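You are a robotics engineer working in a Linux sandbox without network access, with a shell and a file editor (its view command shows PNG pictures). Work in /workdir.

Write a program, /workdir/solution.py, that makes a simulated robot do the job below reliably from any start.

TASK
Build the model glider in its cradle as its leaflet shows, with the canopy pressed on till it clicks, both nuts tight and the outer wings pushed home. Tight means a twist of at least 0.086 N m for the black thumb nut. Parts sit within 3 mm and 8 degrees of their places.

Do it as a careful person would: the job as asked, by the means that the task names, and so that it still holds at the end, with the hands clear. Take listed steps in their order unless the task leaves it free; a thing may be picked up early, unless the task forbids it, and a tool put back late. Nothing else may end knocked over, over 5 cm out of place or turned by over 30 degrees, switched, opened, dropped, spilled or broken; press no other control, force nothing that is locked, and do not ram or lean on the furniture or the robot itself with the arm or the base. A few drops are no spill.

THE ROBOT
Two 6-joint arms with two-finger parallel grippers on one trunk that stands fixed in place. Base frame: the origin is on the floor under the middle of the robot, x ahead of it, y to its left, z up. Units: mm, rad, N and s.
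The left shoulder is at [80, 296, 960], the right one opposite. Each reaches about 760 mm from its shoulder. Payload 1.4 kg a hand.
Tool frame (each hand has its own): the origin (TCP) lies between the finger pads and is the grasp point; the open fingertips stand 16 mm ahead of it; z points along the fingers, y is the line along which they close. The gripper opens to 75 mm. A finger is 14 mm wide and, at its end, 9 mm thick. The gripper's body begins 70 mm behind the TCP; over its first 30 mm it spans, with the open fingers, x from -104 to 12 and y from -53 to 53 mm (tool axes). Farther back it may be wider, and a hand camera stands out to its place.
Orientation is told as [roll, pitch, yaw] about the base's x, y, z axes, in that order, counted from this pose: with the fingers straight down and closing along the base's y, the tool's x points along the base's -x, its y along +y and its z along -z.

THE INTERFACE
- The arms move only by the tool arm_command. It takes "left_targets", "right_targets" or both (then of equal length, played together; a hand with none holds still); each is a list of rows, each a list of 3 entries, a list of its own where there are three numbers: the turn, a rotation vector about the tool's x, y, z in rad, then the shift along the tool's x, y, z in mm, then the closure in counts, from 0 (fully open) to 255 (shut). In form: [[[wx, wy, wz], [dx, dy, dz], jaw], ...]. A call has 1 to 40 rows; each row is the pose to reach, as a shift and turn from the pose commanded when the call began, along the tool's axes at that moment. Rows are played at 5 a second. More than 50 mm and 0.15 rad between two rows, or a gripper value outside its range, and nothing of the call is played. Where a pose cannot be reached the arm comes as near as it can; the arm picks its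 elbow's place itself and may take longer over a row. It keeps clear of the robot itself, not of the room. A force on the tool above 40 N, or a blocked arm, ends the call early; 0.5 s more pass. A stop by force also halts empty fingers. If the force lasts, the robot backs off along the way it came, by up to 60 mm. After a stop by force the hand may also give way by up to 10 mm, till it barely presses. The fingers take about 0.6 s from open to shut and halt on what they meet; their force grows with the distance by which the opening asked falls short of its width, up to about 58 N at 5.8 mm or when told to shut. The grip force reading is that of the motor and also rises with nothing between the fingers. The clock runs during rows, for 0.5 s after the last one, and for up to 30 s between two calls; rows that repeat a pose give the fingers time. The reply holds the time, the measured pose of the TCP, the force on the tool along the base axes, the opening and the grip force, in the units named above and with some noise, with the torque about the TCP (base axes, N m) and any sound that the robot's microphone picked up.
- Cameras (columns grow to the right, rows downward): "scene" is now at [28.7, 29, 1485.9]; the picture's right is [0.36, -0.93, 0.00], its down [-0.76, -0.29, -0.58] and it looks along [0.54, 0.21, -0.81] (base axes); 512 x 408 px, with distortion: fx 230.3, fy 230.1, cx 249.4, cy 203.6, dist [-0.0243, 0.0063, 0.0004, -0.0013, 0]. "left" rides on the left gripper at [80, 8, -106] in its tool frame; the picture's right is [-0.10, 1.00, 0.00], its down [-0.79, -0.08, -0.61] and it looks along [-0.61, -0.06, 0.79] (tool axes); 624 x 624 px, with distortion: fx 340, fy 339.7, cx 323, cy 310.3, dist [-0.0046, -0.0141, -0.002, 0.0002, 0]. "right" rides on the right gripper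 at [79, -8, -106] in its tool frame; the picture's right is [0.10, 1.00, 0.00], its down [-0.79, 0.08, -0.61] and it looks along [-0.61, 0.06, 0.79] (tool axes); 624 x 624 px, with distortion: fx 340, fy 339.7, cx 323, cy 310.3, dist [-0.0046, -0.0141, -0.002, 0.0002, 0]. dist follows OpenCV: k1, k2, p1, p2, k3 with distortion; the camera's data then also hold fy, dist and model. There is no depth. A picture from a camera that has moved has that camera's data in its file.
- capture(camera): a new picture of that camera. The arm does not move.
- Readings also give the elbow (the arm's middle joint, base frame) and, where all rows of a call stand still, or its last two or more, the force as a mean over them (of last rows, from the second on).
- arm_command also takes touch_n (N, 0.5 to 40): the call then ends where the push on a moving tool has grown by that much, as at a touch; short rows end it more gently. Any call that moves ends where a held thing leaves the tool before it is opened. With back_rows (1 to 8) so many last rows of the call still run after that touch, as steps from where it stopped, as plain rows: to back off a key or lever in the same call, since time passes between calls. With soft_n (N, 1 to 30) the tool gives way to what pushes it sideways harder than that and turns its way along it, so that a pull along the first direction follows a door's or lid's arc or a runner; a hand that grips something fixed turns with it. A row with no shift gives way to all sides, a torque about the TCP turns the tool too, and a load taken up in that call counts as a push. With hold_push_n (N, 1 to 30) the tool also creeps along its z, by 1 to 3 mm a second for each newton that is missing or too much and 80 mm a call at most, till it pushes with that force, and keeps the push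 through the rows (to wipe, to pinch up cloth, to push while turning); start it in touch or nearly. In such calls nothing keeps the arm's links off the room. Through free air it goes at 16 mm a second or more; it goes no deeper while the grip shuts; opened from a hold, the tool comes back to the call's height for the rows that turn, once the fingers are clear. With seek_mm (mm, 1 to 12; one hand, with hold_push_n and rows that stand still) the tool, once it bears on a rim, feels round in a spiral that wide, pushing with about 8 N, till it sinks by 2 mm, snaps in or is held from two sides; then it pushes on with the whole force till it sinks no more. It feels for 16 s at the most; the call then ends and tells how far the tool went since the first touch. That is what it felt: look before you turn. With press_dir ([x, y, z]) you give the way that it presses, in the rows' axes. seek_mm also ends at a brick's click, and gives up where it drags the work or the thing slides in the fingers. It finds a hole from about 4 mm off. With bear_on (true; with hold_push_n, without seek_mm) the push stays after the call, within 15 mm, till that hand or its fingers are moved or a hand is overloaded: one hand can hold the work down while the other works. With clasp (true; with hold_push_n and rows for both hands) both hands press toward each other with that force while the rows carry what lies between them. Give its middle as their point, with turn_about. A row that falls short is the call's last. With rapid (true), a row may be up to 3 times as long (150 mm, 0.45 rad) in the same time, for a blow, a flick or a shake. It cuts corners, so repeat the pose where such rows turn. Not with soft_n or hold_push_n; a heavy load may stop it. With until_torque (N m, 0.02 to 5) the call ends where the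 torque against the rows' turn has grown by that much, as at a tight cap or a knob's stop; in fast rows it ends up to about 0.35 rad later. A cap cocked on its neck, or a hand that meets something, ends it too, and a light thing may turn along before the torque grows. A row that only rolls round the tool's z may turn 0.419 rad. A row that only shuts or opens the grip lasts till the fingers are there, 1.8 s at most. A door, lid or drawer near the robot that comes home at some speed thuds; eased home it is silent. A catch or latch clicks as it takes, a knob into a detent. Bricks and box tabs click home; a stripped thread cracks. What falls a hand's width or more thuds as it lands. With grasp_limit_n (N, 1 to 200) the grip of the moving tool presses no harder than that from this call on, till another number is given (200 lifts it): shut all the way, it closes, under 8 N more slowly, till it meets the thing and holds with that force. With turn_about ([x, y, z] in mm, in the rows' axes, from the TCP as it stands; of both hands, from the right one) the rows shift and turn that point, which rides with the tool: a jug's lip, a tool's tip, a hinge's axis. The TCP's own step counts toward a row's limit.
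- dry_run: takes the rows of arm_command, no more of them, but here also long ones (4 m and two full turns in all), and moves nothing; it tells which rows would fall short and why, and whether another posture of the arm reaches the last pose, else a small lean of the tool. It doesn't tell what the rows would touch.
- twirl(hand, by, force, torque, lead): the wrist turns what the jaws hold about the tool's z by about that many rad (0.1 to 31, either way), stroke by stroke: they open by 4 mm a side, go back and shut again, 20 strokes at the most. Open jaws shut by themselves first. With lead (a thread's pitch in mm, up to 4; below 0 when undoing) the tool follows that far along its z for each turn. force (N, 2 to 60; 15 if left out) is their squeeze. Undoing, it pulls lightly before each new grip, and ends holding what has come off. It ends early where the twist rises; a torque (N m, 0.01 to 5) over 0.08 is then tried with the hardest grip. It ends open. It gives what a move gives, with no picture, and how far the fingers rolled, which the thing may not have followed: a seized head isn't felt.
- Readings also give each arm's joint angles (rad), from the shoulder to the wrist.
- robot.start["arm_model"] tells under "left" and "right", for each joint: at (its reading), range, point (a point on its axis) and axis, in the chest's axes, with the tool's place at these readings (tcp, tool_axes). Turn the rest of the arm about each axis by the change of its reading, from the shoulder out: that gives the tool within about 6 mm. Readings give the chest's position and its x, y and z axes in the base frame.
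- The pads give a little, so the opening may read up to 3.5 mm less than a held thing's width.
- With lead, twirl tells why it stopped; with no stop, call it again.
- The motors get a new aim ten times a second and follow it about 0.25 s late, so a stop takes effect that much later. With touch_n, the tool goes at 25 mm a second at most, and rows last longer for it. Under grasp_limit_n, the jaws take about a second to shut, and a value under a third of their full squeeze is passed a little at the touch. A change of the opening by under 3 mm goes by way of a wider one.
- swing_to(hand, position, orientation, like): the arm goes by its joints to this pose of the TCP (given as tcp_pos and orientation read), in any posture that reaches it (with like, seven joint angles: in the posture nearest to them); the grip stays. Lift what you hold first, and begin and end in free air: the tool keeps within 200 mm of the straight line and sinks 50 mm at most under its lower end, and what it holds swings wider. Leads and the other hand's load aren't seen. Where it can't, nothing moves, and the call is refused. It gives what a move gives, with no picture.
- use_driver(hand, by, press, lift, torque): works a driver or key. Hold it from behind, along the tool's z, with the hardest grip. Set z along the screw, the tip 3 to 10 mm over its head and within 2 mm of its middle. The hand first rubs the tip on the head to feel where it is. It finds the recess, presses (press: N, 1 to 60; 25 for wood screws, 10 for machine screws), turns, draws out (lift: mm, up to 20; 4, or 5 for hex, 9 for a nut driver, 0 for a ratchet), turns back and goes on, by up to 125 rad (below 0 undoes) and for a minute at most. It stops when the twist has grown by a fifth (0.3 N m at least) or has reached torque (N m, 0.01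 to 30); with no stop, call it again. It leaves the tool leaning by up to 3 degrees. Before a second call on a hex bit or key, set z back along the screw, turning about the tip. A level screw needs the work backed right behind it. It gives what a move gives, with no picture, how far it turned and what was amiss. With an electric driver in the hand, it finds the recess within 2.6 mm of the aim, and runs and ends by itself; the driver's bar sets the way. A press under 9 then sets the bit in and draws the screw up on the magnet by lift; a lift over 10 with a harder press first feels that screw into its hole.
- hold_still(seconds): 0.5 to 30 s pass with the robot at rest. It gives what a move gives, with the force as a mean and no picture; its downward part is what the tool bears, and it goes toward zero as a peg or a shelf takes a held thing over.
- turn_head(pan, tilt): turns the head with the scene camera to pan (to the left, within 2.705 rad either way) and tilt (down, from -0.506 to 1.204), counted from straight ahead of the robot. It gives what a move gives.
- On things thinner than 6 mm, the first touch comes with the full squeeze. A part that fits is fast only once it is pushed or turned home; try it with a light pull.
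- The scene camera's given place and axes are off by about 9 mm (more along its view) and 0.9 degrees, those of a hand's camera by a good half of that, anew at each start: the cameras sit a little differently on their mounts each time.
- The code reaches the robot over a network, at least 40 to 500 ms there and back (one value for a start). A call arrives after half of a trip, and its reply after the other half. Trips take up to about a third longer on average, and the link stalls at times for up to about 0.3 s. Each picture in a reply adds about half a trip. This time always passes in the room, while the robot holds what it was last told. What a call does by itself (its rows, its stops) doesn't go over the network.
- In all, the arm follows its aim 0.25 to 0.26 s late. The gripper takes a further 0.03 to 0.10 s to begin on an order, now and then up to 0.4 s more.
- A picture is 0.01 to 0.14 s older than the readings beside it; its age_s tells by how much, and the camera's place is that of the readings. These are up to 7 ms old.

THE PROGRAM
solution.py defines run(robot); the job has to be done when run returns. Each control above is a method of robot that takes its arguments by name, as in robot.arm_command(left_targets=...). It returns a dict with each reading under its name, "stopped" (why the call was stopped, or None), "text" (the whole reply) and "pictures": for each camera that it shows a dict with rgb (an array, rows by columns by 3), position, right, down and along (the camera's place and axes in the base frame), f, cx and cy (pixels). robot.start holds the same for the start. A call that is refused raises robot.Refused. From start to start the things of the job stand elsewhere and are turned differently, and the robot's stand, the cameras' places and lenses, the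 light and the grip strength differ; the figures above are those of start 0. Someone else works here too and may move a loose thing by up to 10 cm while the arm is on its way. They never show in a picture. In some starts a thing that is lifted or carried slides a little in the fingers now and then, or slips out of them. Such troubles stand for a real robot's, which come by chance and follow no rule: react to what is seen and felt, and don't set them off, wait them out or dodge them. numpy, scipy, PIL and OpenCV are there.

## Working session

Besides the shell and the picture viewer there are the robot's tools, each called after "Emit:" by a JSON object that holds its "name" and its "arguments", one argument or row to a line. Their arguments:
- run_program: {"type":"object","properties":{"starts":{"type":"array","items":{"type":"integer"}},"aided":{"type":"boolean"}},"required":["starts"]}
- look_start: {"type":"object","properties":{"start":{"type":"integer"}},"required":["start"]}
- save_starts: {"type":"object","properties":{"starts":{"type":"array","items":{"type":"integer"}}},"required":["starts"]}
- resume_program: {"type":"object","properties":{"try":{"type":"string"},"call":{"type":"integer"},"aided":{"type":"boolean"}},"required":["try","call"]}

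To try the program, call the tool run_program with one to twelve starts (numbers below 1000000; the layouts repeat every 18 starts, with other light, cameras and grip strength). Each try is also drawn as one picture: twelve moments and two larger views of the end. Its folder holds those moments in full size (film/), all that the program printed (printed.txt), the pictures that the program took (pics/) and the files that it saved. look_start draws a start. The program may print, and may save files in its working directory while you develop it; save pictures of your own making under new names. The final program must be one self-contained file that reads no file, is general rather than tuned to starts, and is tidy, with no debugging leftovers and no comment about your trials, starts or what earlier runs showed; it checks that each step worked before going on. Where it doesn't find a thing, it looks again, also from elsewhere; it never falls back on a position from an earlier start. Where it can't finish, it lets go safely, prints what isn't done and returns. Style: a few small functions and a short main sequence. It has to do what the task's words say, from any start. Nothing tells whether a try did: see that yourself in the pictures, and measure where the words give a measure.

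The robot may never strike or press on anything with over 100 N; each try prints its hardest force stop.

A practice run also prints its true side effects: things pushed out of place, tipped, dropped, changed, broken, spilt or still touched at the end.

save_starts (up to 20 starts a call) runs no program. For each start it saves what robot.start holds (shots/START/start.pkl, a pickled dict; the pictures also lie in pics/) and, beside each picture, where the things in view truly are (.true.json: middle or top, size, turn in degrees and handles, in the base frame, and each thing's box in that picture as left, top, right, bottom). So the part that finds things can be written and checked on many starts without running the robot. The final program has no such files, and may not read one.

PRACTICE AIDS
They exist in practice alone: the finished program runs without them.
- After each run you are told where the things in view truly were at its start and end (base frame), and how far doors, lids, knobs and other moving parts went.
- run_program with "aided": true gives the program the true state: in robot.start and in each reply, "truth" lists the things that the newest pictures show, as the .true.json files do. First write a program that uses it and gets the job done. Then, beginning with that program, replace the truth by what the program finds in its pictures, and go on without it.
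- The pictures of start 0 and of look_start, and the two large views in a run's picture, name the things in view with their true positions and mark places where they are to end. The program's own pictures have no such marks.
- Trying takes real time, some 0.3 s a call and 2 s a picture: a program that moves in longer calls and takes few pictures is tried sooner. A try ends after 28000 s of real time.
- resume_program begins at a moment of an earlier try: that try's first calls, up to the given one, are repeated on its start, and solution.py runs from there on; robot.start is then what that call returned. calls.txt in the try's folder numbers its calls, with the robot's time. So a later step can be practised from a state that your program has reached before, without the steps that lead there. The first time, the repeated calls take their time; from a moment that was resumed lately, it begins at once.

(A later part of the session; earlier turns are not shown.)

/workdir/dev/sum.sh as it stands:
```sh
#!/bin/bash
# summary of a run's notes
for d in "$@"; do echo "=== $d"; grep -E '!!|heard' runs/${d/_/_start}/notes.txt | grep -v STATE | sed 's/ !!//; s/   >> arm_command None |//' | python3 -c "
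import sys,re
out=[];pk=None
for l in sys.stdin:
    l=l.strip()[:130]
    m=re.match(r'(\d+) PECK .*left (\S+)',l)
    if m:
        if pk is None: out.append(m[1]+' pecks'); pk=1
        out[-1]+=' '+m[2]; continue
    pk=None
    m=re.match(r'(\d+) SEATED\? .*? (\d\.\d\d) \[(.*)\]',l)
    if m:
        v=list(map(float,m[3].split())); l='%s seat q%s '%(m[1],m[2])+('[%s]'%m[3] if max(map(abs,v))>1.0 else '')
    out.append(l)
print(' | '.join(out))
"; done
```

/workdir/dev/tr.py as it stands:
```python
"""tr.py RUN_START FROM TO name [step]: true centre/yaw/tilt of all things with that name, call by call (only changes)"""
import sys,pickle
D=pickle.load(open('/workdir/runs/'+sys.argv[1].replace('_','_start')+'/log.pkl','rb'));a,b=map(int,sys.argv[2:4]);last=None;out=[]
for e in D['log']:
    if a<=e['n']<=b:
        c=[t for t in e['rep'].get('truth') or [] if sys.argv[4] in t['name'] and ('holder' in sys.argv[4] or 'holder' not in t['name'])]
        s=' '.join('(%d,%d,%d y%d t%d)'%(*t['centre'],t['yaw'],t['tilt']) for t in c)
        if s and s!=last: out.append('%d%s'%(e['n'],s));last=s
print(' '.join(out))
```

```bash
cd /workdir; python3 dev/tr.py 025_89 1 350 "blue fin"; python3 dev/tr.py 025_89 270 300 tailplane;  python3 dev/tr.py 025_88 1 850 "pod"; python3 dev/tr.py 025_88 700 850 "blue fin"; python3 dev/tr.py 025_78 800 950 "blue fin"; python3 dev/tr.py 025_78 1 950 "fin holder"; for s in 78 88; do dev/sum.sh 025_$s | sed 's/PLAN /\n/g' | grep -E "^(tail nut|fin)" | cut -c1-700; done
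```

```text
1(574,32,782 y-87 t0) 286(579,-34,760 y51 t104)
270(640,-75,809 y-153 t13) 278(640,-75,810 y-151 t11) 279(640,-75,810 y-149 t11) 280(640,-76,809 y-147 t13) 281(641,-78,808 y-150 t15) 282(641,-78,809 y-151 t15) 283(641,-78,809 y-151 t16) 286(640,-78,809 y-156 t12) 287(639,-78,809 y-163 t11) 288(639,-79,809 y-165 t12) 289(639,-78,808 y-166 t12) 290(639,-77,808 y-166 t14)
1(470,102,769 y-38 t0) 187(470,102,769 y-38 t1) 188(464,84,758 y19 t78) 266(464,83,758 y19 t78) 291(467,80,758 y11 t78) 294(468,78,758 y8 t78) 295(468,78,758 y7 t78) 433(468,78,758 y6 t78) 435(467,78,758 y6 t78) 437(467,78,758 y5 t78) 803(466,78,758 y5 t78)
700(513,39,782 y-89 t0) 783(513,39,783 y-89 t0) 784(513,39,782 y-89 t0) 802(513,39,783 y-89 t1) 803(513,38,785 y-89 t1) 804(514,39,813 y-89 t1) 806(547,-55,871 y-89 t2) 808(584,-21,874 y-90 t1) 809(585,-21,843 y-91 t1) 810(588,-20,845 y-90 t1) 812(586,-22,840 y-91 t1) 814(587,-21,836 y-90 t1) 816(586,-22,833 y-90 t1) 818(586,-21,830 y-90 t1) 820(586,-21,825 y-90 t1) 822(588,-20,825 y-90 t1) 824(588,-19,825 y-90 t1) 826(586,-17,844 y-90 t4) 827(584,-18,847 y-90 t4) 828(583,-19,851 y-90 t5)
800(509,209,793 y-96 t4) 801(511,208,789 y-96 t4) 803(509,210,786 y-96 t5) 805(510,209,784 y-96 t5) 807(514,208,784 y-96 t6) 809(518,207,784 y-96 t6) 811(517,207,799 y-96 t5) 812(517,207,808 y-96 t5) 813(516,207,830 y-96 t5) 814(509,208,830 y-96 t5) 816(518,209,830 y-94 t4) 817(518,208,805 y-94 t4) 818(518,207,801 y-94 t4) 820(519,207,797 y-93 t4) 822(520,207,794 y-93 t4) 824(519,207,789 y-93 t4) 826(519,206,785 y-93 t4) 828(522,206,785 y-93 t5) 830(527,205,784 y-93 t6) 832(527,204,800 y-93 t4) 833(526,204,809 y-93 t4) 834(526,204,831 y-93 t4) 835(526,204,840 y-93 t4) 836(525,204,862 y-93 t4) 837(516,206,829 y-93 t5) 839(527,206,829 y-89 t4) 840(527,206,803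 y-89 t4) 841(529,205,800 y-89 t4) 843(528,205,795 y-89 t4) 845(530,204,794 y-89 t5) 847(531,205,794 y-89 t5) 848(531,204,794 y-89 t5) 849(529,205,789 y-88 t4) 851(527,206,785 y-89 t4) 853(531,205,784 y-89 t5) 855(535,204,784 y-89 t6) 857(535,204,799 y-89 t4) 858(534,204,807 y-89 t4) 859(535,203,831 y-89 t5) 860(528,205,829 y-89 t5) 862(536,205,830 y-86 t4) 863(536,205,803 y-86 t4) 864(537,204,800 y-86 t4) 866(536,204,796 y-85 t4) 868(536,204,793 y-85 t4) 870(538,204,789 y-86 t4) 872(537,204,784 y-85 t4) 874(538,205,785 y-85 t5) 875(540,204,782 y-84 t0) 891(540,205,783 y-85 t1) 892(538,205,787 y-85 t1) 893(541,205,813 y-85 t1) 895(602,168,869 y-89 t0) 897(639,128,867 y-92 t1) 898(638,129,841 y-92 t1) 899(638,129,838 y-92 t1) 900(638,128,839 y-92 t0) 901(641,127,836 y-91 t0) 903(641,126,836 y-92 t0) 905(641,127,835 y-91 t0) 907(641,127,836 y-92 t0) 909(639,130,835 y-91 t0) 911(639,129,835 y-91 t1) 913(640,127,835 y-92 t1) 915(643,123,836 y-92 t0) 917(643,124,836 y-92 t0) 919(644,124,836 y-92 t0) 921(643,124,836 y-92 t0) 923(643,123,836 y-92 t0) 926(644,123,836 y-92 t0) 928(641,124,838 y-92 t0) 929(642,124,852 y-92 t0) 930(642,124,861 y-92 t0)
1(501,252,750 y-102 t0) 765(501,252,750 y-103 t0) 782(500,252,750 y-104 t0) 784(504,251,750 y-99 t0) 786(506,250,750 y-98 t0) 788(506,250,750 y-99 t0) 799(507,250,750 y-97 t0) 801(508,249,750 y-96 t0) 803(507,250,750 y-98 t0) 805(508,249,750 y-96 t0) 807(510,249,750 y-95 t0) 809(514,247,750 y-93 t0) 811(513,248,750 y-94 t0) 822(513,247,750 y-93 t0) 826(514,247,750 y-93 t0) 828(517,246,750 y-91 t0) 830(520,245,750 y-90 t0) 832(519,245,750 y-91 t0) 845(520,244,750 y-90 t0) 847(521,244,750 y-89 t0) 849(522,244,750 y-89 t0) 851(520,245,750 y-90 t0) 853(523,245,750 y-88 t0) 855(526,244,750 y-86 t0) 857(525,244,750 y-88 t0) 868(526,243,750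 y-87 t0) 870(527,243,750 y-86 t0)
tail nut left 1.8 [-4 2 20 -7 -24 -29] | 630 pecks 10.3 7.0 1.6 -1.0 -1.0 -1.3 | 647 stroke left 23 [-4.9 -5.1 18.6 -1.0 2.3 0.4] slack 4.9 | 746 turned 6.09 | 753 seat q0.65  | 753 
fin left 1.6 [2 -0 39 0 -35 0] | 769 TROUBLE fin the fuselage does not show in its place | 777 pecks 17.7 14.3 10.7 8.1 5.4 3.7 18.0 14.6 10.5 7.8 4.4 3.0 2.7 2.8 18.7 14.9 11.4 7.3 3.0 2.8 2.1 | 834 TROUBLE fin the fin does not go in | 842 pecks 18.1 13.5 11.6 11.3 7.6 2.8 2.9 2.8 18.1 14.3 10.6 6.8 2.1 | 879 
fin left 1.9 [7 -0 52 0 -35 0] | 900 pecks 15.6 13.2 12.6 12.5 12.5 11.9 11.9 12.5 12.7 12.8 12.6 12.6 12.6 12.5 | 929 TROUBLE fin the left arm cannot reach that far | 930 TROUBLE fin the left arm cannot reach that far | 930 TROUBLE fin the left arm cannot reach that far | 930 TROUBLE fin the left arm cannot reach that far | 930 TROUBLE fin the left arm cannot reach that far | 930 TROUBLE fin the left arm cannot reach that far | 930 TROUBLE fin the left arm cannot reach that far | 930 TROUBLE fin the left arm cannot reach that far | 930 STOPPED the left arm cannot reach that far | 930 END t=1862 cpu=163
tail nut left 1.9 [-0 -5 19 23 -23 87] | 655 pecks 8.7 7.3 3.5 3.0 3.1 -0.1 0.4 0.3 | 677 stroke right 22 [-0.4 -6.3 19.0 -1.8 1.9 0.6] slack 4.9 | 784 turned 6.09 | 792 seat q0.68  | 792 
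fin right 2.1 [1 0 52 0 -35 0] | 811 pecks 20.1 15.0 10.7 9.0 5.5 -0.1 -0.7 -2.4 | 827 TROUBLE fin the right arm cannot reach that far | 828 TROUBLE fin the right arm cannot reach that far | 828 TROUBLE fin the right arm cannot reach that far | 828 TROUBLE fin the right arm cannot reach that far | 828 TROUBLE fin the right arm cannot reach that far | 828 TROUBLE fin the right arm cannot reach that far | 828 TROUBLE fin the right arm cannot reach that far | 828 TROUBLE fin the right arm cannot reach that far | 828 TROUBLE fin the right arm cannot reach that far | 828 TROUBLE fin the right arm cannot reach that far | 828 STOPPED the right arm cannot reach that far | 828 END t=1748 cpu=167
```

```bash
cd /workdir; sed -n '/^792 PLAN/,/^828/p' runs/025_start88/notes.txt | grep -v "FIT fuselage" | cut -c1-200 | awk 'NR<12 || NR>24' | head -60; echo; sed -n '/^18[0-9] /p' runs/025_start88/notes.txt | cut -c1-200 | head; grep -E "PLAN|STOPOVER" runs/025_start88/notes.txt | head -8;  sed -n '/^28[0-9] /p' runs/025_start89/notes.txt | cut -c1-200 | head -12
```

```text
792 PLAN fin right 2.1 [1 0 52 0 -35 0]  !!
794 FIT fin q0.68 at [502.3 19.4 758.7] [-0.5 0.3 -0.6] moved [1.6 -4.2 -1.4] [-0.5 0.3 -1.7]
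796 poise r z827.3 err [-1.5 1.7 -0.9] rot [0.1 -0.1 0.8] lag [0.5 -2.6 -4.5] F [0 0 -0] T [-0.01 0.01 0.05] dj [-3 12 -8 10 -6 -10] w17.5
797 poise r z829.2 err [-0.4 1.2 1.0] rot [-0.1 0.3 0.2] lag [0.5 -3.4 -5.8] F [-0 1 0] T [-0.01 -0.03 0.04] dj [-3 5 12 -10 -7 -7] w17.5
798 FIT fin q0.74 at [503.7 18.6 757.6] [-0.2 -0.2 -0.5] moved [1.3 -0.9 -2.4] [-0.2 -0.2 0.2]
800 poise r z809.0 err [-1.3 1.4 -0.1] rot [-0.1 -0.1 0.3] lag [0.1 -2.5 -5.5] F [0 -0 -0] T [-0.04 0.02 0.01] dj [-4 9 2 -2 2 -1] w14.3
801 poise r z808.8 err [-0.2 0.1 -0.3] rot [-0.1 -0.1 0.3] lag [-0.1 -2.2 -5.2] F [-2 -2 0] T [-0.02 0.01 0.02] dj [-3 10 -2 3 1 -6] w14.3
802 shut 6.0 r z808.3 err [-0.3 0.3 -0.9] rot [0.1 0.1 0.4] lag [-0.0 -2.4 -4.6] F [-0 1 0] T [-0.04 -0.01 -0.01] dj [-2 9 -2 3 -4 -6] w4.4
803 lift r z811.5 err [-0.8 -0.5 -4.8] rot [-0.2 0.2 -0.0] lag [1.8 -0.9 5.6] F [-0 0 -0] T [-0.02 -0.04 0.01] dj [-3 -7 -8 11 -3 -6] w4.4
804 lift r z839.1 err [0.5 -0.7 0.8] rot [-0.0 -0.1 -0.1] lag [1.5 -0.0 5.1] F [-2 -3 -1] T [0.04 -0.01 -0.01] dj [-2 -7 -5 5 -2 -5] w4.4
805 FIT fin q0.81 at [503.9 18.5 789.2] [-0.4 -0.3 -0.4] moved [-0.0 -0.3 0.2] [-0.2 -0.1 0.2]
813 PECK fin [-0.4 -0.3 -0.0] st 0 left 15.0 !!
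814 stir r z860.2 err [0.0 -0.1 -1.3] rot [-0.1 0.1 0.5] lag [-1.1 -1.3 -2.9] F [-2 -1 0] T [0.00 -0.03 -0.01] dj [-0 1 7 0 -3 -8] w4.4
815 FIT fin q0.80 at [576.0 -41.5 810.3] [0.8 0.1 -0.9] moved [0.6 -0.2 0.3] [-0.4 -0.1 0.3]
815 FIT fin q0.85 at [580.2 -41.2 807.0] [0.4 -1.3 -1.6] moved [4.2 0.1 -2.8] [-0.9 -1.5 -0.5]
815 FIT cradle q0.61 at [353.5 -35.9 738.3] [0.2 0.1 -1.5] moved [-1.1 0.5 -0.3] [0.0 0.0 -0.0]
815 PECK fin [1.0 0.3 0.0] st 0 left 10.7 !!
816 stir r z857.3 err [-0.2 0.6 0.1] rot [0.1 -0.3 0.5] lag [-0.8 -2.0 -4.2] F [-4 -3 -0] T [0.03 -0.02 0.02] dj [-2 11 -9 13 -2 -7] w4.4
817 FIT fin q0.77 at [574.9 -41.6 807.6] [1.0 -0.4 -1.1] moved [0.6 -0.2 0.1] [-0.4 -0.2 0.1]
817 FIT fin q0.86 at [579.1 -41.3 804.5] [0.7 -2.3 -1.8] moved [4.1 0.1 -2.6] [-0.8 -2.2 -0.6]
817 FIT cradle q0.56 at [352.9 -35.7 737.4] [0.2 0.1 -1.5] moved [-1.8 0.7 -1.2] [0.0 -0.0 -0.0]
817 PECK fin [0.6 -0.1 -0.0] st 0 left 9.0 !!
818 stir r z854.4 err [0.6 0.1 -0.2] rot [0.0 -0.3 0.2] lag [-1.6 -1.4 -3.9] F [-2 -1 -0] T [0.03 -0.02 -0.01] dj [-1 7 -2 9 -0 -4] w4.4
819 FIT fin q0.79 at [574.4 -40.8 804.1] [1.0 -0.4 -1.1] moved [0.4 -0.2 0.1] [-0.4 -0.3 0.0]
819 FIT fin q0.86 at [580.2 -40.5 802.1] [1.0 -4.3 -1.8] moved [4.7 0.1 -1.3] [-0.5 -4.2 -0.7]
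819 FIT cradle q0.56 at [352.6 -35.0 737.3] [0.2 0.1 -1.5] moved [-2.1 1.4 -1.3] [0.0 -0.0 0.0]
819 PECK fin [0.3 -0.2 -0.0] st 0 left 5.5 !!
820 stir r z850.4 err [1.1 -1.4 0.3] rot [-0.0 -0.1 0.3] lag [-2.2 0.0 -4.4] F [3 2 -0] T [-0.03 -0.01 -0.03] dj [2 4 7 0 -3 -7] w4.4
821 FIT fin q0.79 at [575.5 -41.0 799.2] [0.9 -0.2 -1.2] moved [0.8 -0.2 0.1] [-0.4 -0.6 -0.2]
821 FIT fin q0.87 at [581.9 -40.6 796.9] [0.9 -5.0 -1.7] moved [5.2 0.2 -1.6] [-0.4 -5.4 -0.8]
821 FIT cradle q0.57 at [352.5 -36.1 738.1] [0.2 0.1 -1.5] moved [-2.1 0.3 -0.5] [0.0 -0.0 -0.0]
821 PECK fin [1.5 0.8 0.0] st 0 left -0.1 !!
822 stir r z848.6 err [1.5 0.5 3.3] rot [0.1 -0.5 0.3] lag [-2.5 -2.0 -7.5] F [-3 -2 0] T [-0.02 -0.03 0.01] dj [-1 7 9 1 1 -5] w4.4
823 FIT fin q0.78 at [577.5 -40.0 798.6] [1.0 -0.4 -1.0] moved [0.7 -0.2 0.1] [-0.4 -0.5 -0.2]
823 FIT fin q0.87 at [584.5 -39.6 796.1] [1.1 -5.8 -1.6] moved [5.5 0.2 -1.7] [-0.4 -5.9 -0.9]
823 FIT cradle q0.62 at [353.7 -35.8 738.1] [0.1 0.1 -1.5] moved [-0.9 0.6 -0.5] [-0.0 0.0 0.0]
823 PECK fin [2.3 1.3 0.0] st 1 left -0.7 !!
824 stir r z848.3 err [-0.4 0.8 5.1] rot [-0.1 -0.3 0.5] lag [-0.6 -2.2 -9.3] F [-5 -2 1] T [0.03 0.04 0.01] dj [-3 12 8 -8 1 -7] w4.4
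825 FIT fin q0.75 at [577.2 -39.6 798.5] [0.8 -0.2 -0.7] moved [0.5 -0.2 0.1] [-0.4 -0.4 -0.1]
825 FIT fin q0.95 at [582.4 -39.2 796.8] [0.9 -4.2 -0.8] moved [4.1 0.2 -1.0] [-0.4 -4.4 -0.2]
825 FIT cradle q0.62 at [353.6 -35.5 737.9] [0.1 0.1 -1.5] moved [-1.0 1.0 -0.7] [-0.1 0.0 0.0]
825 PECK fin [7.3 1.7 0.0] st 0 left -2.4 !!
827 lift r z872.4 err [-2.0 -1.1 -4.4] rot [-0.2 0.4 -0.4] lag [2.6 -1.7 0.8] F [-0 -1 -0] T [-0.01 0.02 0.03] dj [-5 19 -41 22 1 -4] w4.4
827 TROUBLE fin the right arm cannot reach that far !!
828 lift r z876.4 err [-0.6 -0.7 -4.0] rot [-0.2 0.5 0.1] lag [0.8 -2.4 -1.1] F [-4 -1 0] T [0.01 0.02 -0.01] dj [-5 3 -3 3 -0 -6] w4.4

181 poise l z791.9 err [-0.9 -0.6 -0.1] rot [-0.0 -0.0 0.0] lag [-0.9 1.8 -4.3] F [-0 -0 -0] T [-0.04 0.00 0.00] dj [2 9 3 -5 -1 -3] w26.1
182 FIT weight q0.74 at [431.7 77.2 740.7] [0.1 0.1 56.5] moved [-0.4 -0.8 0.7] [0.0 0.1 0.0]
184 poise l z772.8 err [-1.0 0.5 -1.4] rot [-0.0 0.0 -0.0] lag [-0.9 0.7 -2.8] F [-1 -1 1] T [-0.01 -0.02 -0.01] dj [-0 7 -1 1 1 -0] w22.2
185 poise l z773.1 err [-1.6 0.7 -1.2] rot [0.2 0.3 -0.0] lag [0.3 0.2 -2.0] F [-1 1 0] T [-0.01 0.00 0.00] dj [0 7 -2 -3 1 -0] w22.2
186 poise l z774.0 err [-0.8 0.2 -0.2] rot [0.2 0.3 -0.0] lag [0.6 0.2 -2.2] F [-1 0 -0] T [0.03 0.01 0.01] dj [1 6 2 -10 1 -1] w22.2
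187 poise l z775.2 err [1.1 -2.1 1.0] rot [-0.2 -0.2 -0.1] lag [-0.9 2.5 -3.5] F [-1 0 1] T [0.01 0.05 -0.02] dj [3 6 7 -7 3 -1] w22.2
188 shut 14.0 l z774.6 err [1.4 -1.1 0.4] rot [-0.2 -0.3 0.0] lag [-1.2 1.5 -2.9] F [-0 0 2] T [0.03 0.04 0.00] dj [1 6 2 -0 1 -1] w11.8
189 lift l z779.9 err [-3.2 3.0 -2.8] rot [0.5 0.8 0.1] lag [3.4 -2.4 4.7] F [2 -1 -2] T [-0.04 -0.05 0.03] dj [-1 -8 -5 -4 2 -1] w11.8
56 STOPOVER tail nut left 2.1 [416.1 242.7 740.0 0.0 0.0 -0.5] !!
68 STOPOVER tail nut left 2.1 [416.1 242.7 740.0 0.0 0.0 -0.8] !!
92 PLAN fuselage right 1.2 [16 0 30 0 -20 0]  !!
129 PLAN battery left 1.5 [2 -0 33 16 -0 178]  !!
171 PLAN weight right 2.2 [-1 2 33 -5 -9 -60]  !!
174 PLAN weight left 1.8 [3 -2 34 26 -7 147]  !!
177 PLAN weight left 3.6 [-2 4 34 -13 -23 -59]  !!
216 PLAN weight left 5.1 [-4 4 33 -14 -33 -43]  !!
280 twist -0.80 r z826.5 err [-1.4 5.5 1.3] rot [1.2 0.1 0.3] lag [-8.0 -7.8 -16.8] F [2 2 3] T [0.01 0.52 -0.17] dj [-3 14 16 20 -4 15] w29.4
281 twist -0.60 r z832.3 err [-4.7 32.7 7.1] rot [6.5 -0.4 1.0] lag [-5.0 -35.8 -24.2] F [1 7 3] T [0.04 0.31 -0.88] dj [-32 12 23 51 -40 91] w29.4
282 twist -0.40 r z836.1 err [-13.7 58.0 10.9] rot [9.8 0.8 1.6] lag [3.8 -61.6 -29.2] F [-0 13 1] T [0.16 0.12 -1.65] dj [-68 8 28 73 -56 157] w29.4
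283 twist -0.14 r z838.3 err [-36.7 91.2 15.5] rot [13.1 5.3 3.6] lag [27.4 -94.2 -32.3] F [-4 20 1] T [0.06 0.29 -2.63] dj [-118 12 22 79 -96 241] w29.4
284 twist -0.07 r z837.2 err [-45.2 98.3 14.5] rot [13.4 7.6 3.8] lag [36.6 -101.7 -30.6] F [-5 23 1] T [0.12 0.25 -2.82] dj [-131 12 22 64 -109 269] w29.4
285 twist 0.00 r z836.7 err [-54.5 105.7 14.0] rot [13.3 9.7 4.9] lag [46.5 -108.9 -29.4] F [-5 24 0] T [0.07 0.27 -2.94] dj [-145 12 24 46 -127 279] w29.4
286 twist 0.07 r z824.8 err [-12.2 26.0 2.1] rot [2.4 0.5 4.3] lag [3.3 -29.1 -16.8] F [1 5 1] T [-0.01 -0.04 0.05] dj [-28 7 10 38 -73 7] w29.3
287 twist 0.14 r z825.1 err [-12.3 25.6 2.4] rot [2.4 0.9 4.2] lag [3.2 -28.3 -16.7] F [-1 4 2] T [0.03 -0.09 0.10] dj [-28 5 19 25 -72 5] w29.3
288 twist 0.15 r z826.2 err [-12.1 24.5 1.0] rot [2.4 0.9 4.0] lag [3.2 -27.8 -16.3] F [0 5 2] T [0.01 0.01 0.05] dj [-28 6 14 31 -70 7] w29.7
```

```bash
cd /workdir; sed -n '/^76[3-9] /p;/^89[5-9] /p;/^9[0-3][0-9] /p' runs/025_start78/notes.txt | cut -c1-180 | grep -v -E "stir|PECK" | head -60; cat dev/fits.py | head -30
```

```text
763 poise l z797.8 err [-0.1 0.4 -0.9] rot [0.0 0.0 0.1] lag [0.3 1.3 -1.8] F [-0 0 1] T [0.00 0.04 0.04] dj [4 5 0 -4 -7 -16] w14.1
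764 shut 6.0 l z798.3 err [0.2 -0.0 -0.4] rot [-0.0 -0.2 -0.1] lag [0.0 1.7 -2.3] F [0 -0 1] T [-0.01 0.02 0.00] dj [4 7 -2 0 -5 -13] w4.8
765 lift l z806.4 err [-0.5 0.7 0.1] rot [-0.1 0.3 0.1] lag [1.7 0.8 2.2] F [3 -2 -2] T [0.07 0.05 0.01] dj [2 -4 -1 -2 -4 -15] w4.8
766 lift l z829.2 err [-0.2 0.2 0.9] rot [0.1 0.1 0.1] lag [1.9 0.4 3.3] F [1 0 -1] T [0.02 -0.03 -0.01] dj [2 -6 -2 -2 -5 -15] w4.8
767 FIT fin q0.89 at [489.0 220.5 792.3] [-0.9 0.2 -14.5] moved [0.8 -0.4 1.0] [-0.7 0.4 -2.1]
767 outlook (-35, 0, 25) -0.81
769 FIT fin q0.70 at [591.4 139.6 849.0] [2.2 -0.1 2.1] moved [0.9 0.1 1.0] [-0.1 0.0 -0.7]
769 FIT fin q0.69 at [592.5 139.6 849.2] [2.0 -3.9 2.0] moved [0.5 0.1 1.7] [-0.2 -3.8 -0.9]
769 FIT cradle q0.41 at [402.7 138.6 741.0] [0.1 -0.0 0.2] moved [0.2 1.7 1.1] [0.1 -0.0 -0.0]
769 FIT cradle q0.56 at [405.4 147.4 740.9] [0.4 -0.1 -2.4] moved [2.6 5.1 0.1] [0.3 -0.1 -2.6]
769 FIT fuselage q0.34 at [407.2 138.5 770.8] [0.0 -0.0 0.3] moved [-0.0 0.0 0.0] [-0.1 -0.0 -0.0]
769 TROUBLE fin the fuselage does not show in its place !!
896 FIT fin q0.75 at [587.7 175.9 848.9] [0.1 0.1 1.1] moved [0.2 -0.1 -0.2] [-0.8 -0.3 -0.4]
896 FIT fin q0.76 at [590.1 175.8 847.5] [0.0 -2.6 1.2] moved [1.7 -0.1 -1.3] [-0.9 -3.0 -0.3]
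896 FIT cradle q0.48 at [402.7 138.2 740.8] [0.3 -0.0 0.3] moved [0.3 1.3 0.8] [0.3 -0.0 0.1]
896 FIT cradle q0.63 at [404.6 147.5 741.0] [0.5 -0.1 -2.5] moved [1.8 5.4 0.2] [0.3 -0.0 -2.8]
896 FIT fuselage q0.68 at [409.1 147.0 770.8] [0.6 -0.1 -2.4] moved [-0.1 -0.0 0.0] [0.1 -0.0 0.0]
899 trim l z869.7 err [-0.9 2.4 -2.2] rot [-0.1 0.5 0.6] lag [0.5 -1.5 -0.6] F [-6 2 -0] T [-0.02 -0.05 0.03] dj [-2 5 -7 0 -2 -9] w4.7
900 FIT fin q0.73 at [624.8 138.6 819.1] [0.4 0.3 -1.9] moved [0.1 -0.1 -0.1] [-0.9 -0.2 -0.5]
900 FIT fin q0.73 at [626.0 138.5 818.5] [0.2 -2.1 -2.0] moved [0.4 -0.1 -0.3] [-1.1 -2.6 -0.6]
900 FIT cradle q0.66 at [405.8 148.2 741.9] [0.5 -0.1 -2.5] moved [1.2 0.8 1.0] [-0.0 -0.0 0.0]
902 FIT fin q0.74 at [628.4 136.7 816.4] [0.4 -0.0 -1.5] moved [0.2 -0.1 -0.2] [-0.7 -0.3 -0.4]
902 FIT fin q0.75 at [630.5 136.6 815.3] [0.2 -3.4 -1.5] moved [1.0 -0.2 -0.8] [-1.0 -3.7 -0.4]
902 FIT cradle q0.66 at [405.9 148.2 741.7] [0.5 -0.1 -2.5] moved [1.3 0.8 0.7] [-0.0 0.0 0.0]
904 FIT fin q0.74 at [628.6 136.4 816.2] [0.4 -0.1 -1.7] moved [0.1 -0.1 -0.2] [-0.7 -0.3 -0.4]
904 FIT fin q0.74 at [630.9 136.2 815.1] [0.2 -3.4 -1.7] moved [1.1 -0.2 -1.0] [-1.0 -3.6 -0.4]
904 FIT cradle q0.65 at [405.7 148.0 742.1] [0.5 -0.1 -2.4] moved [1.2 0.6 1.1] [-0.1 -0.0 0.1]
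906 FIT fin q0.74 at [628.6 136.2 816.0] [0.2 -0.0 -1.6] moved [0.1 -0.1 -0.2] [-0.7 -0.3 -0.4]
906 FIT fin q0.73 at [630.9 136.0 814.7] [0.0 -3.0 -1.5] moved [1.2 -0.2 -1.0] [-0.9 -3.3 -0.4]
906 FIT cradle q0.66 at [405.8 147.9 742.0] [0.5 -0.1 -2.5] moved [1.3 0.5 1.0] [-0.0 -0.0 0.0]
908 FIT fin q0.74 at [628.3 137.1 815.7] [0.1 -0.2 -1.8] moved [0.2 -0.1 -0.2] [-0.7 -0.3 -0.4]
908 FIT fin q0.74 at [630.4 136.9 814.6] [-0.1 -3.3 -1.8] moved [1.0 -0.2 -0.8] [-1.0 -3.4 -0.4]
908 FIT cradle q0.63 at [405.9 148.5 741.7] [0.5 -0.1 -2.5] moved [1.3 1.1 0.7] [-0.0 -0.0 0.0]
910 FIT fin q0.69 at [626.0 140.1 815.3] [0.3 0.4 -1.8] moved [0.1 -0.1 -0.1] [-0.9 -0.1 -0.6]
910 FIT fin q0.71 at [626.8 140.0 815.0] [0.1 -0.9 -1.8] moved [0.3 -0.1 -0.3] [-1.0 -1.3 -0.6]
910 FIT cradle q0.67 at [405.9 148.2 741.9] [0.5 -0.1 -2.5] moved [1.3 0.8 0.9] [-0.0 -0.0 0.0]
912 FIT fin q0.71 at [626.1 138.0 815.4] [0.7 0.4 -1.6] moved [0.1 -0.1 -0.2] [-0.9 -0.2 -0.5]
912 FIT fin q0.71 at [628.0 137.9 814.3] [0.6 -1.9 -1.6] moved [1.1 -0.2 -0.9] [-1.0 -2.4 -0.5]
912 FIT cradle q0.63 at [405.8 147.0 742.0] [0.6 -0.1 -2.5] moved [1.2 -0.5 1.0] [0.0 -0.0 -0.0]
914 FIT fin q0.70 at [626.9 136.7 815.7] [1.3 0.5 -1.8] moved [0.2 -0.1 -0.3] [-0.7 -0.3 -0.4]
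914 FIT fin q0.70 at [629.8 136.5 813.7] [1.2 -1.7 -1.7] moved [2.2 -0.2 -1.9] [-0.8 -2.4 -0.4]
914 FIT cradle q0.60 at [405.9 146.6 741.7] [0.6 -0.0 -2.5] moved [1.3 -1.0 0.7] [0.0 0.0 -0.0]
916 FIT fin q0.71 at [630.7 133.4 816.3] [0.2 -0.4 -1.9] moved [0.1 -0.1 -0.2] [-0.8 -0.3 -0.4]
916 FIT fin q0.71 at [633.1 133.2 815.0] [-0.0 -3.4 -1.8] moved [1.3 -0.2 -1.1] [-1.1 -3.4 -0.4]
916 FIT cradle q0.62 at [406.2 147.9 742.2] [0.6 -0.1 -2.5] moved [1.6 0.4 1.2] [0.0 -0.0 -0.0]
918 FIT fin q0.72 at [629.9 134.0 816.0] [0.4 0.1 -1.9] moved [0.1 -0.1 -0.2] [-0.9 -0.2 -0.5]
918 FIT fin q0.71 at [631.4 133.9 815.1] [0.2 -2.0 -1.9] moved [0.8 -0.1 -0.7] [-1.1 -2.4 -0.5]
918 FIT cradle q0.64 at [405.8 147.8 741.7] [0.6 -0.1 -2.5] moved [1.2 0.2 0.8] [0.0 -0.0 -0.0]
920 FIT fin q0.71 at [630.9 133.9 815.8] [0.3 -0.4 -1.7] moved [0.1 -0.1 -0.2] [-0.8 -0.2 -0.4]
920 FIT fin q0.72 at [632.4 133.8 815.2] [-0.0 -3.1 -1.7] moved [0.6 -0.1 -0.5] [-1.2 -2.9 -0.5]
920 FIT cradle q0.63 at [405.9 147.9 741.7] [0.6 -0.0 -2.5] moved [1.3 0.3 0.8] [0.0 0.0 -0.0]
922 FIT fin q0.72 at [630.6 133.7 815.6] [0.1 -0.3 -1.8] moved [0.1 -0.1 -0.2] [-0.9 -0.2 -0.4]
922 FIT fin q0.72 at [632.0 133.6 815.1] [-0.2 -3.1 -1.9] moved [0.4 -0.1 -0.3] [-1.2 -2.9 -0.6]
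922 FIT cradle q0.62 at [405.7 147.6 741.6] [0.6 -0.0 -2.5] moved [1.1 0.0 0.6] [0.0 0.0 -0.0]
924 FIT fin q0.72 at [630.6 133.5 815.9] [0.4 -0.1 -1.8] moved [0.1 -0.1 -0.2] [-0.9 -0.2 -0.5]
924 FIT fin q0.73 at [632.1 133.3 815.3] [0.2 -2.8 -1.8] moved [0.6 -0.1 -0.5] [-1.1 -2.9 -0.5]
924 FIT cradle q0.65 at [405.9 147.4 741.8] [0.6 -0.1 -2.5] moved [1.3 -0.1 0.8] [0.0 -0.0 -0.0]
926 FIT fin q0.69 at [631.1 132.7 815.3] [0.4 -0.3 -1.7] moved [0.1 -0.1 -0.3] [-0.8 -0.2 -0.4]
926 FIT fin q0.70 at [633.0 132.6 814.4] [0.1 -3.0 -1.8] moved [0.9 -0.1 -0.8] [-1.1 -3.0 -0.4]
926 FIT cradle q0.64 at [406.0 147.4 741.3] [0.6 -0.0 -2.6] moved [1.4 -0.2 0.4] [0.0 0.0 -0.0]
"""fits.py size RUN:AT[-AT][:name] ... : overlays of the fits made in runs; size<0 shows whole pictures"""
import sys,pickle,glob,cv2,numpy as np
sys.path.insert(0,'/workdir/dev')
from geo import save
import logs
size=int(sys.argv[1]);whole=size<0;size=abs(size);ims=[];C={}
for spec in sys.argv[2:]:
    run,at,name=(spec+':').split(':')[:3];a,b=(at.split('-')*2)[:2]
    run=run.replace('_','_start')
    if run not in C: C[run]=logs.fits(run)
    for f in C[run]:
        if int(a)<=f['at']<=int(b) and name in f['name']:
            im=cv2.imread(f['file'])[...,::-1];uv=f['uv'] if len(f['uv']) else np.array([[0,0],[623,623.]])
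            c=(uv.min(0)+uv.max(0))/2;s=size/(np.ptp(uv,axis=0).max()+40)
            if whole: c,s=np.array([312,312]),size/624
            M=np.array([[-s,0,size/2+s*c[0]],[0,-s,size/2+s*c[1]]])
            im=cv2.warpAffine(im,M,(size,size),flags=cv2.INTER_CUBIC if s>1 else cv2.INTER_AREA)
            for u in np.rint(uv@M[:,:2].T+M[:,2]).astype(int).clip(1,size-1): im[u[1],u[0]]=(255,0,255);im[u[1]-1,u[0]]=(255,255,255)
            cv2.putText(im,'%s %d %s %.2f'%(run.split('start')[1],f['at'],f['name'],f['q']),(3,14),0,.5,(255,255,0));ims.append(im)
save(ims[:20],'/tmp/m1.png',min(len(ims),1600//size))
```

```bash
cd /workdir; python3 dev/fits.py -520 025_78:769:cradle 025_78:904:cradle 025_88:819:fin 025_88:819:cradle
```

```text
(no output)
```

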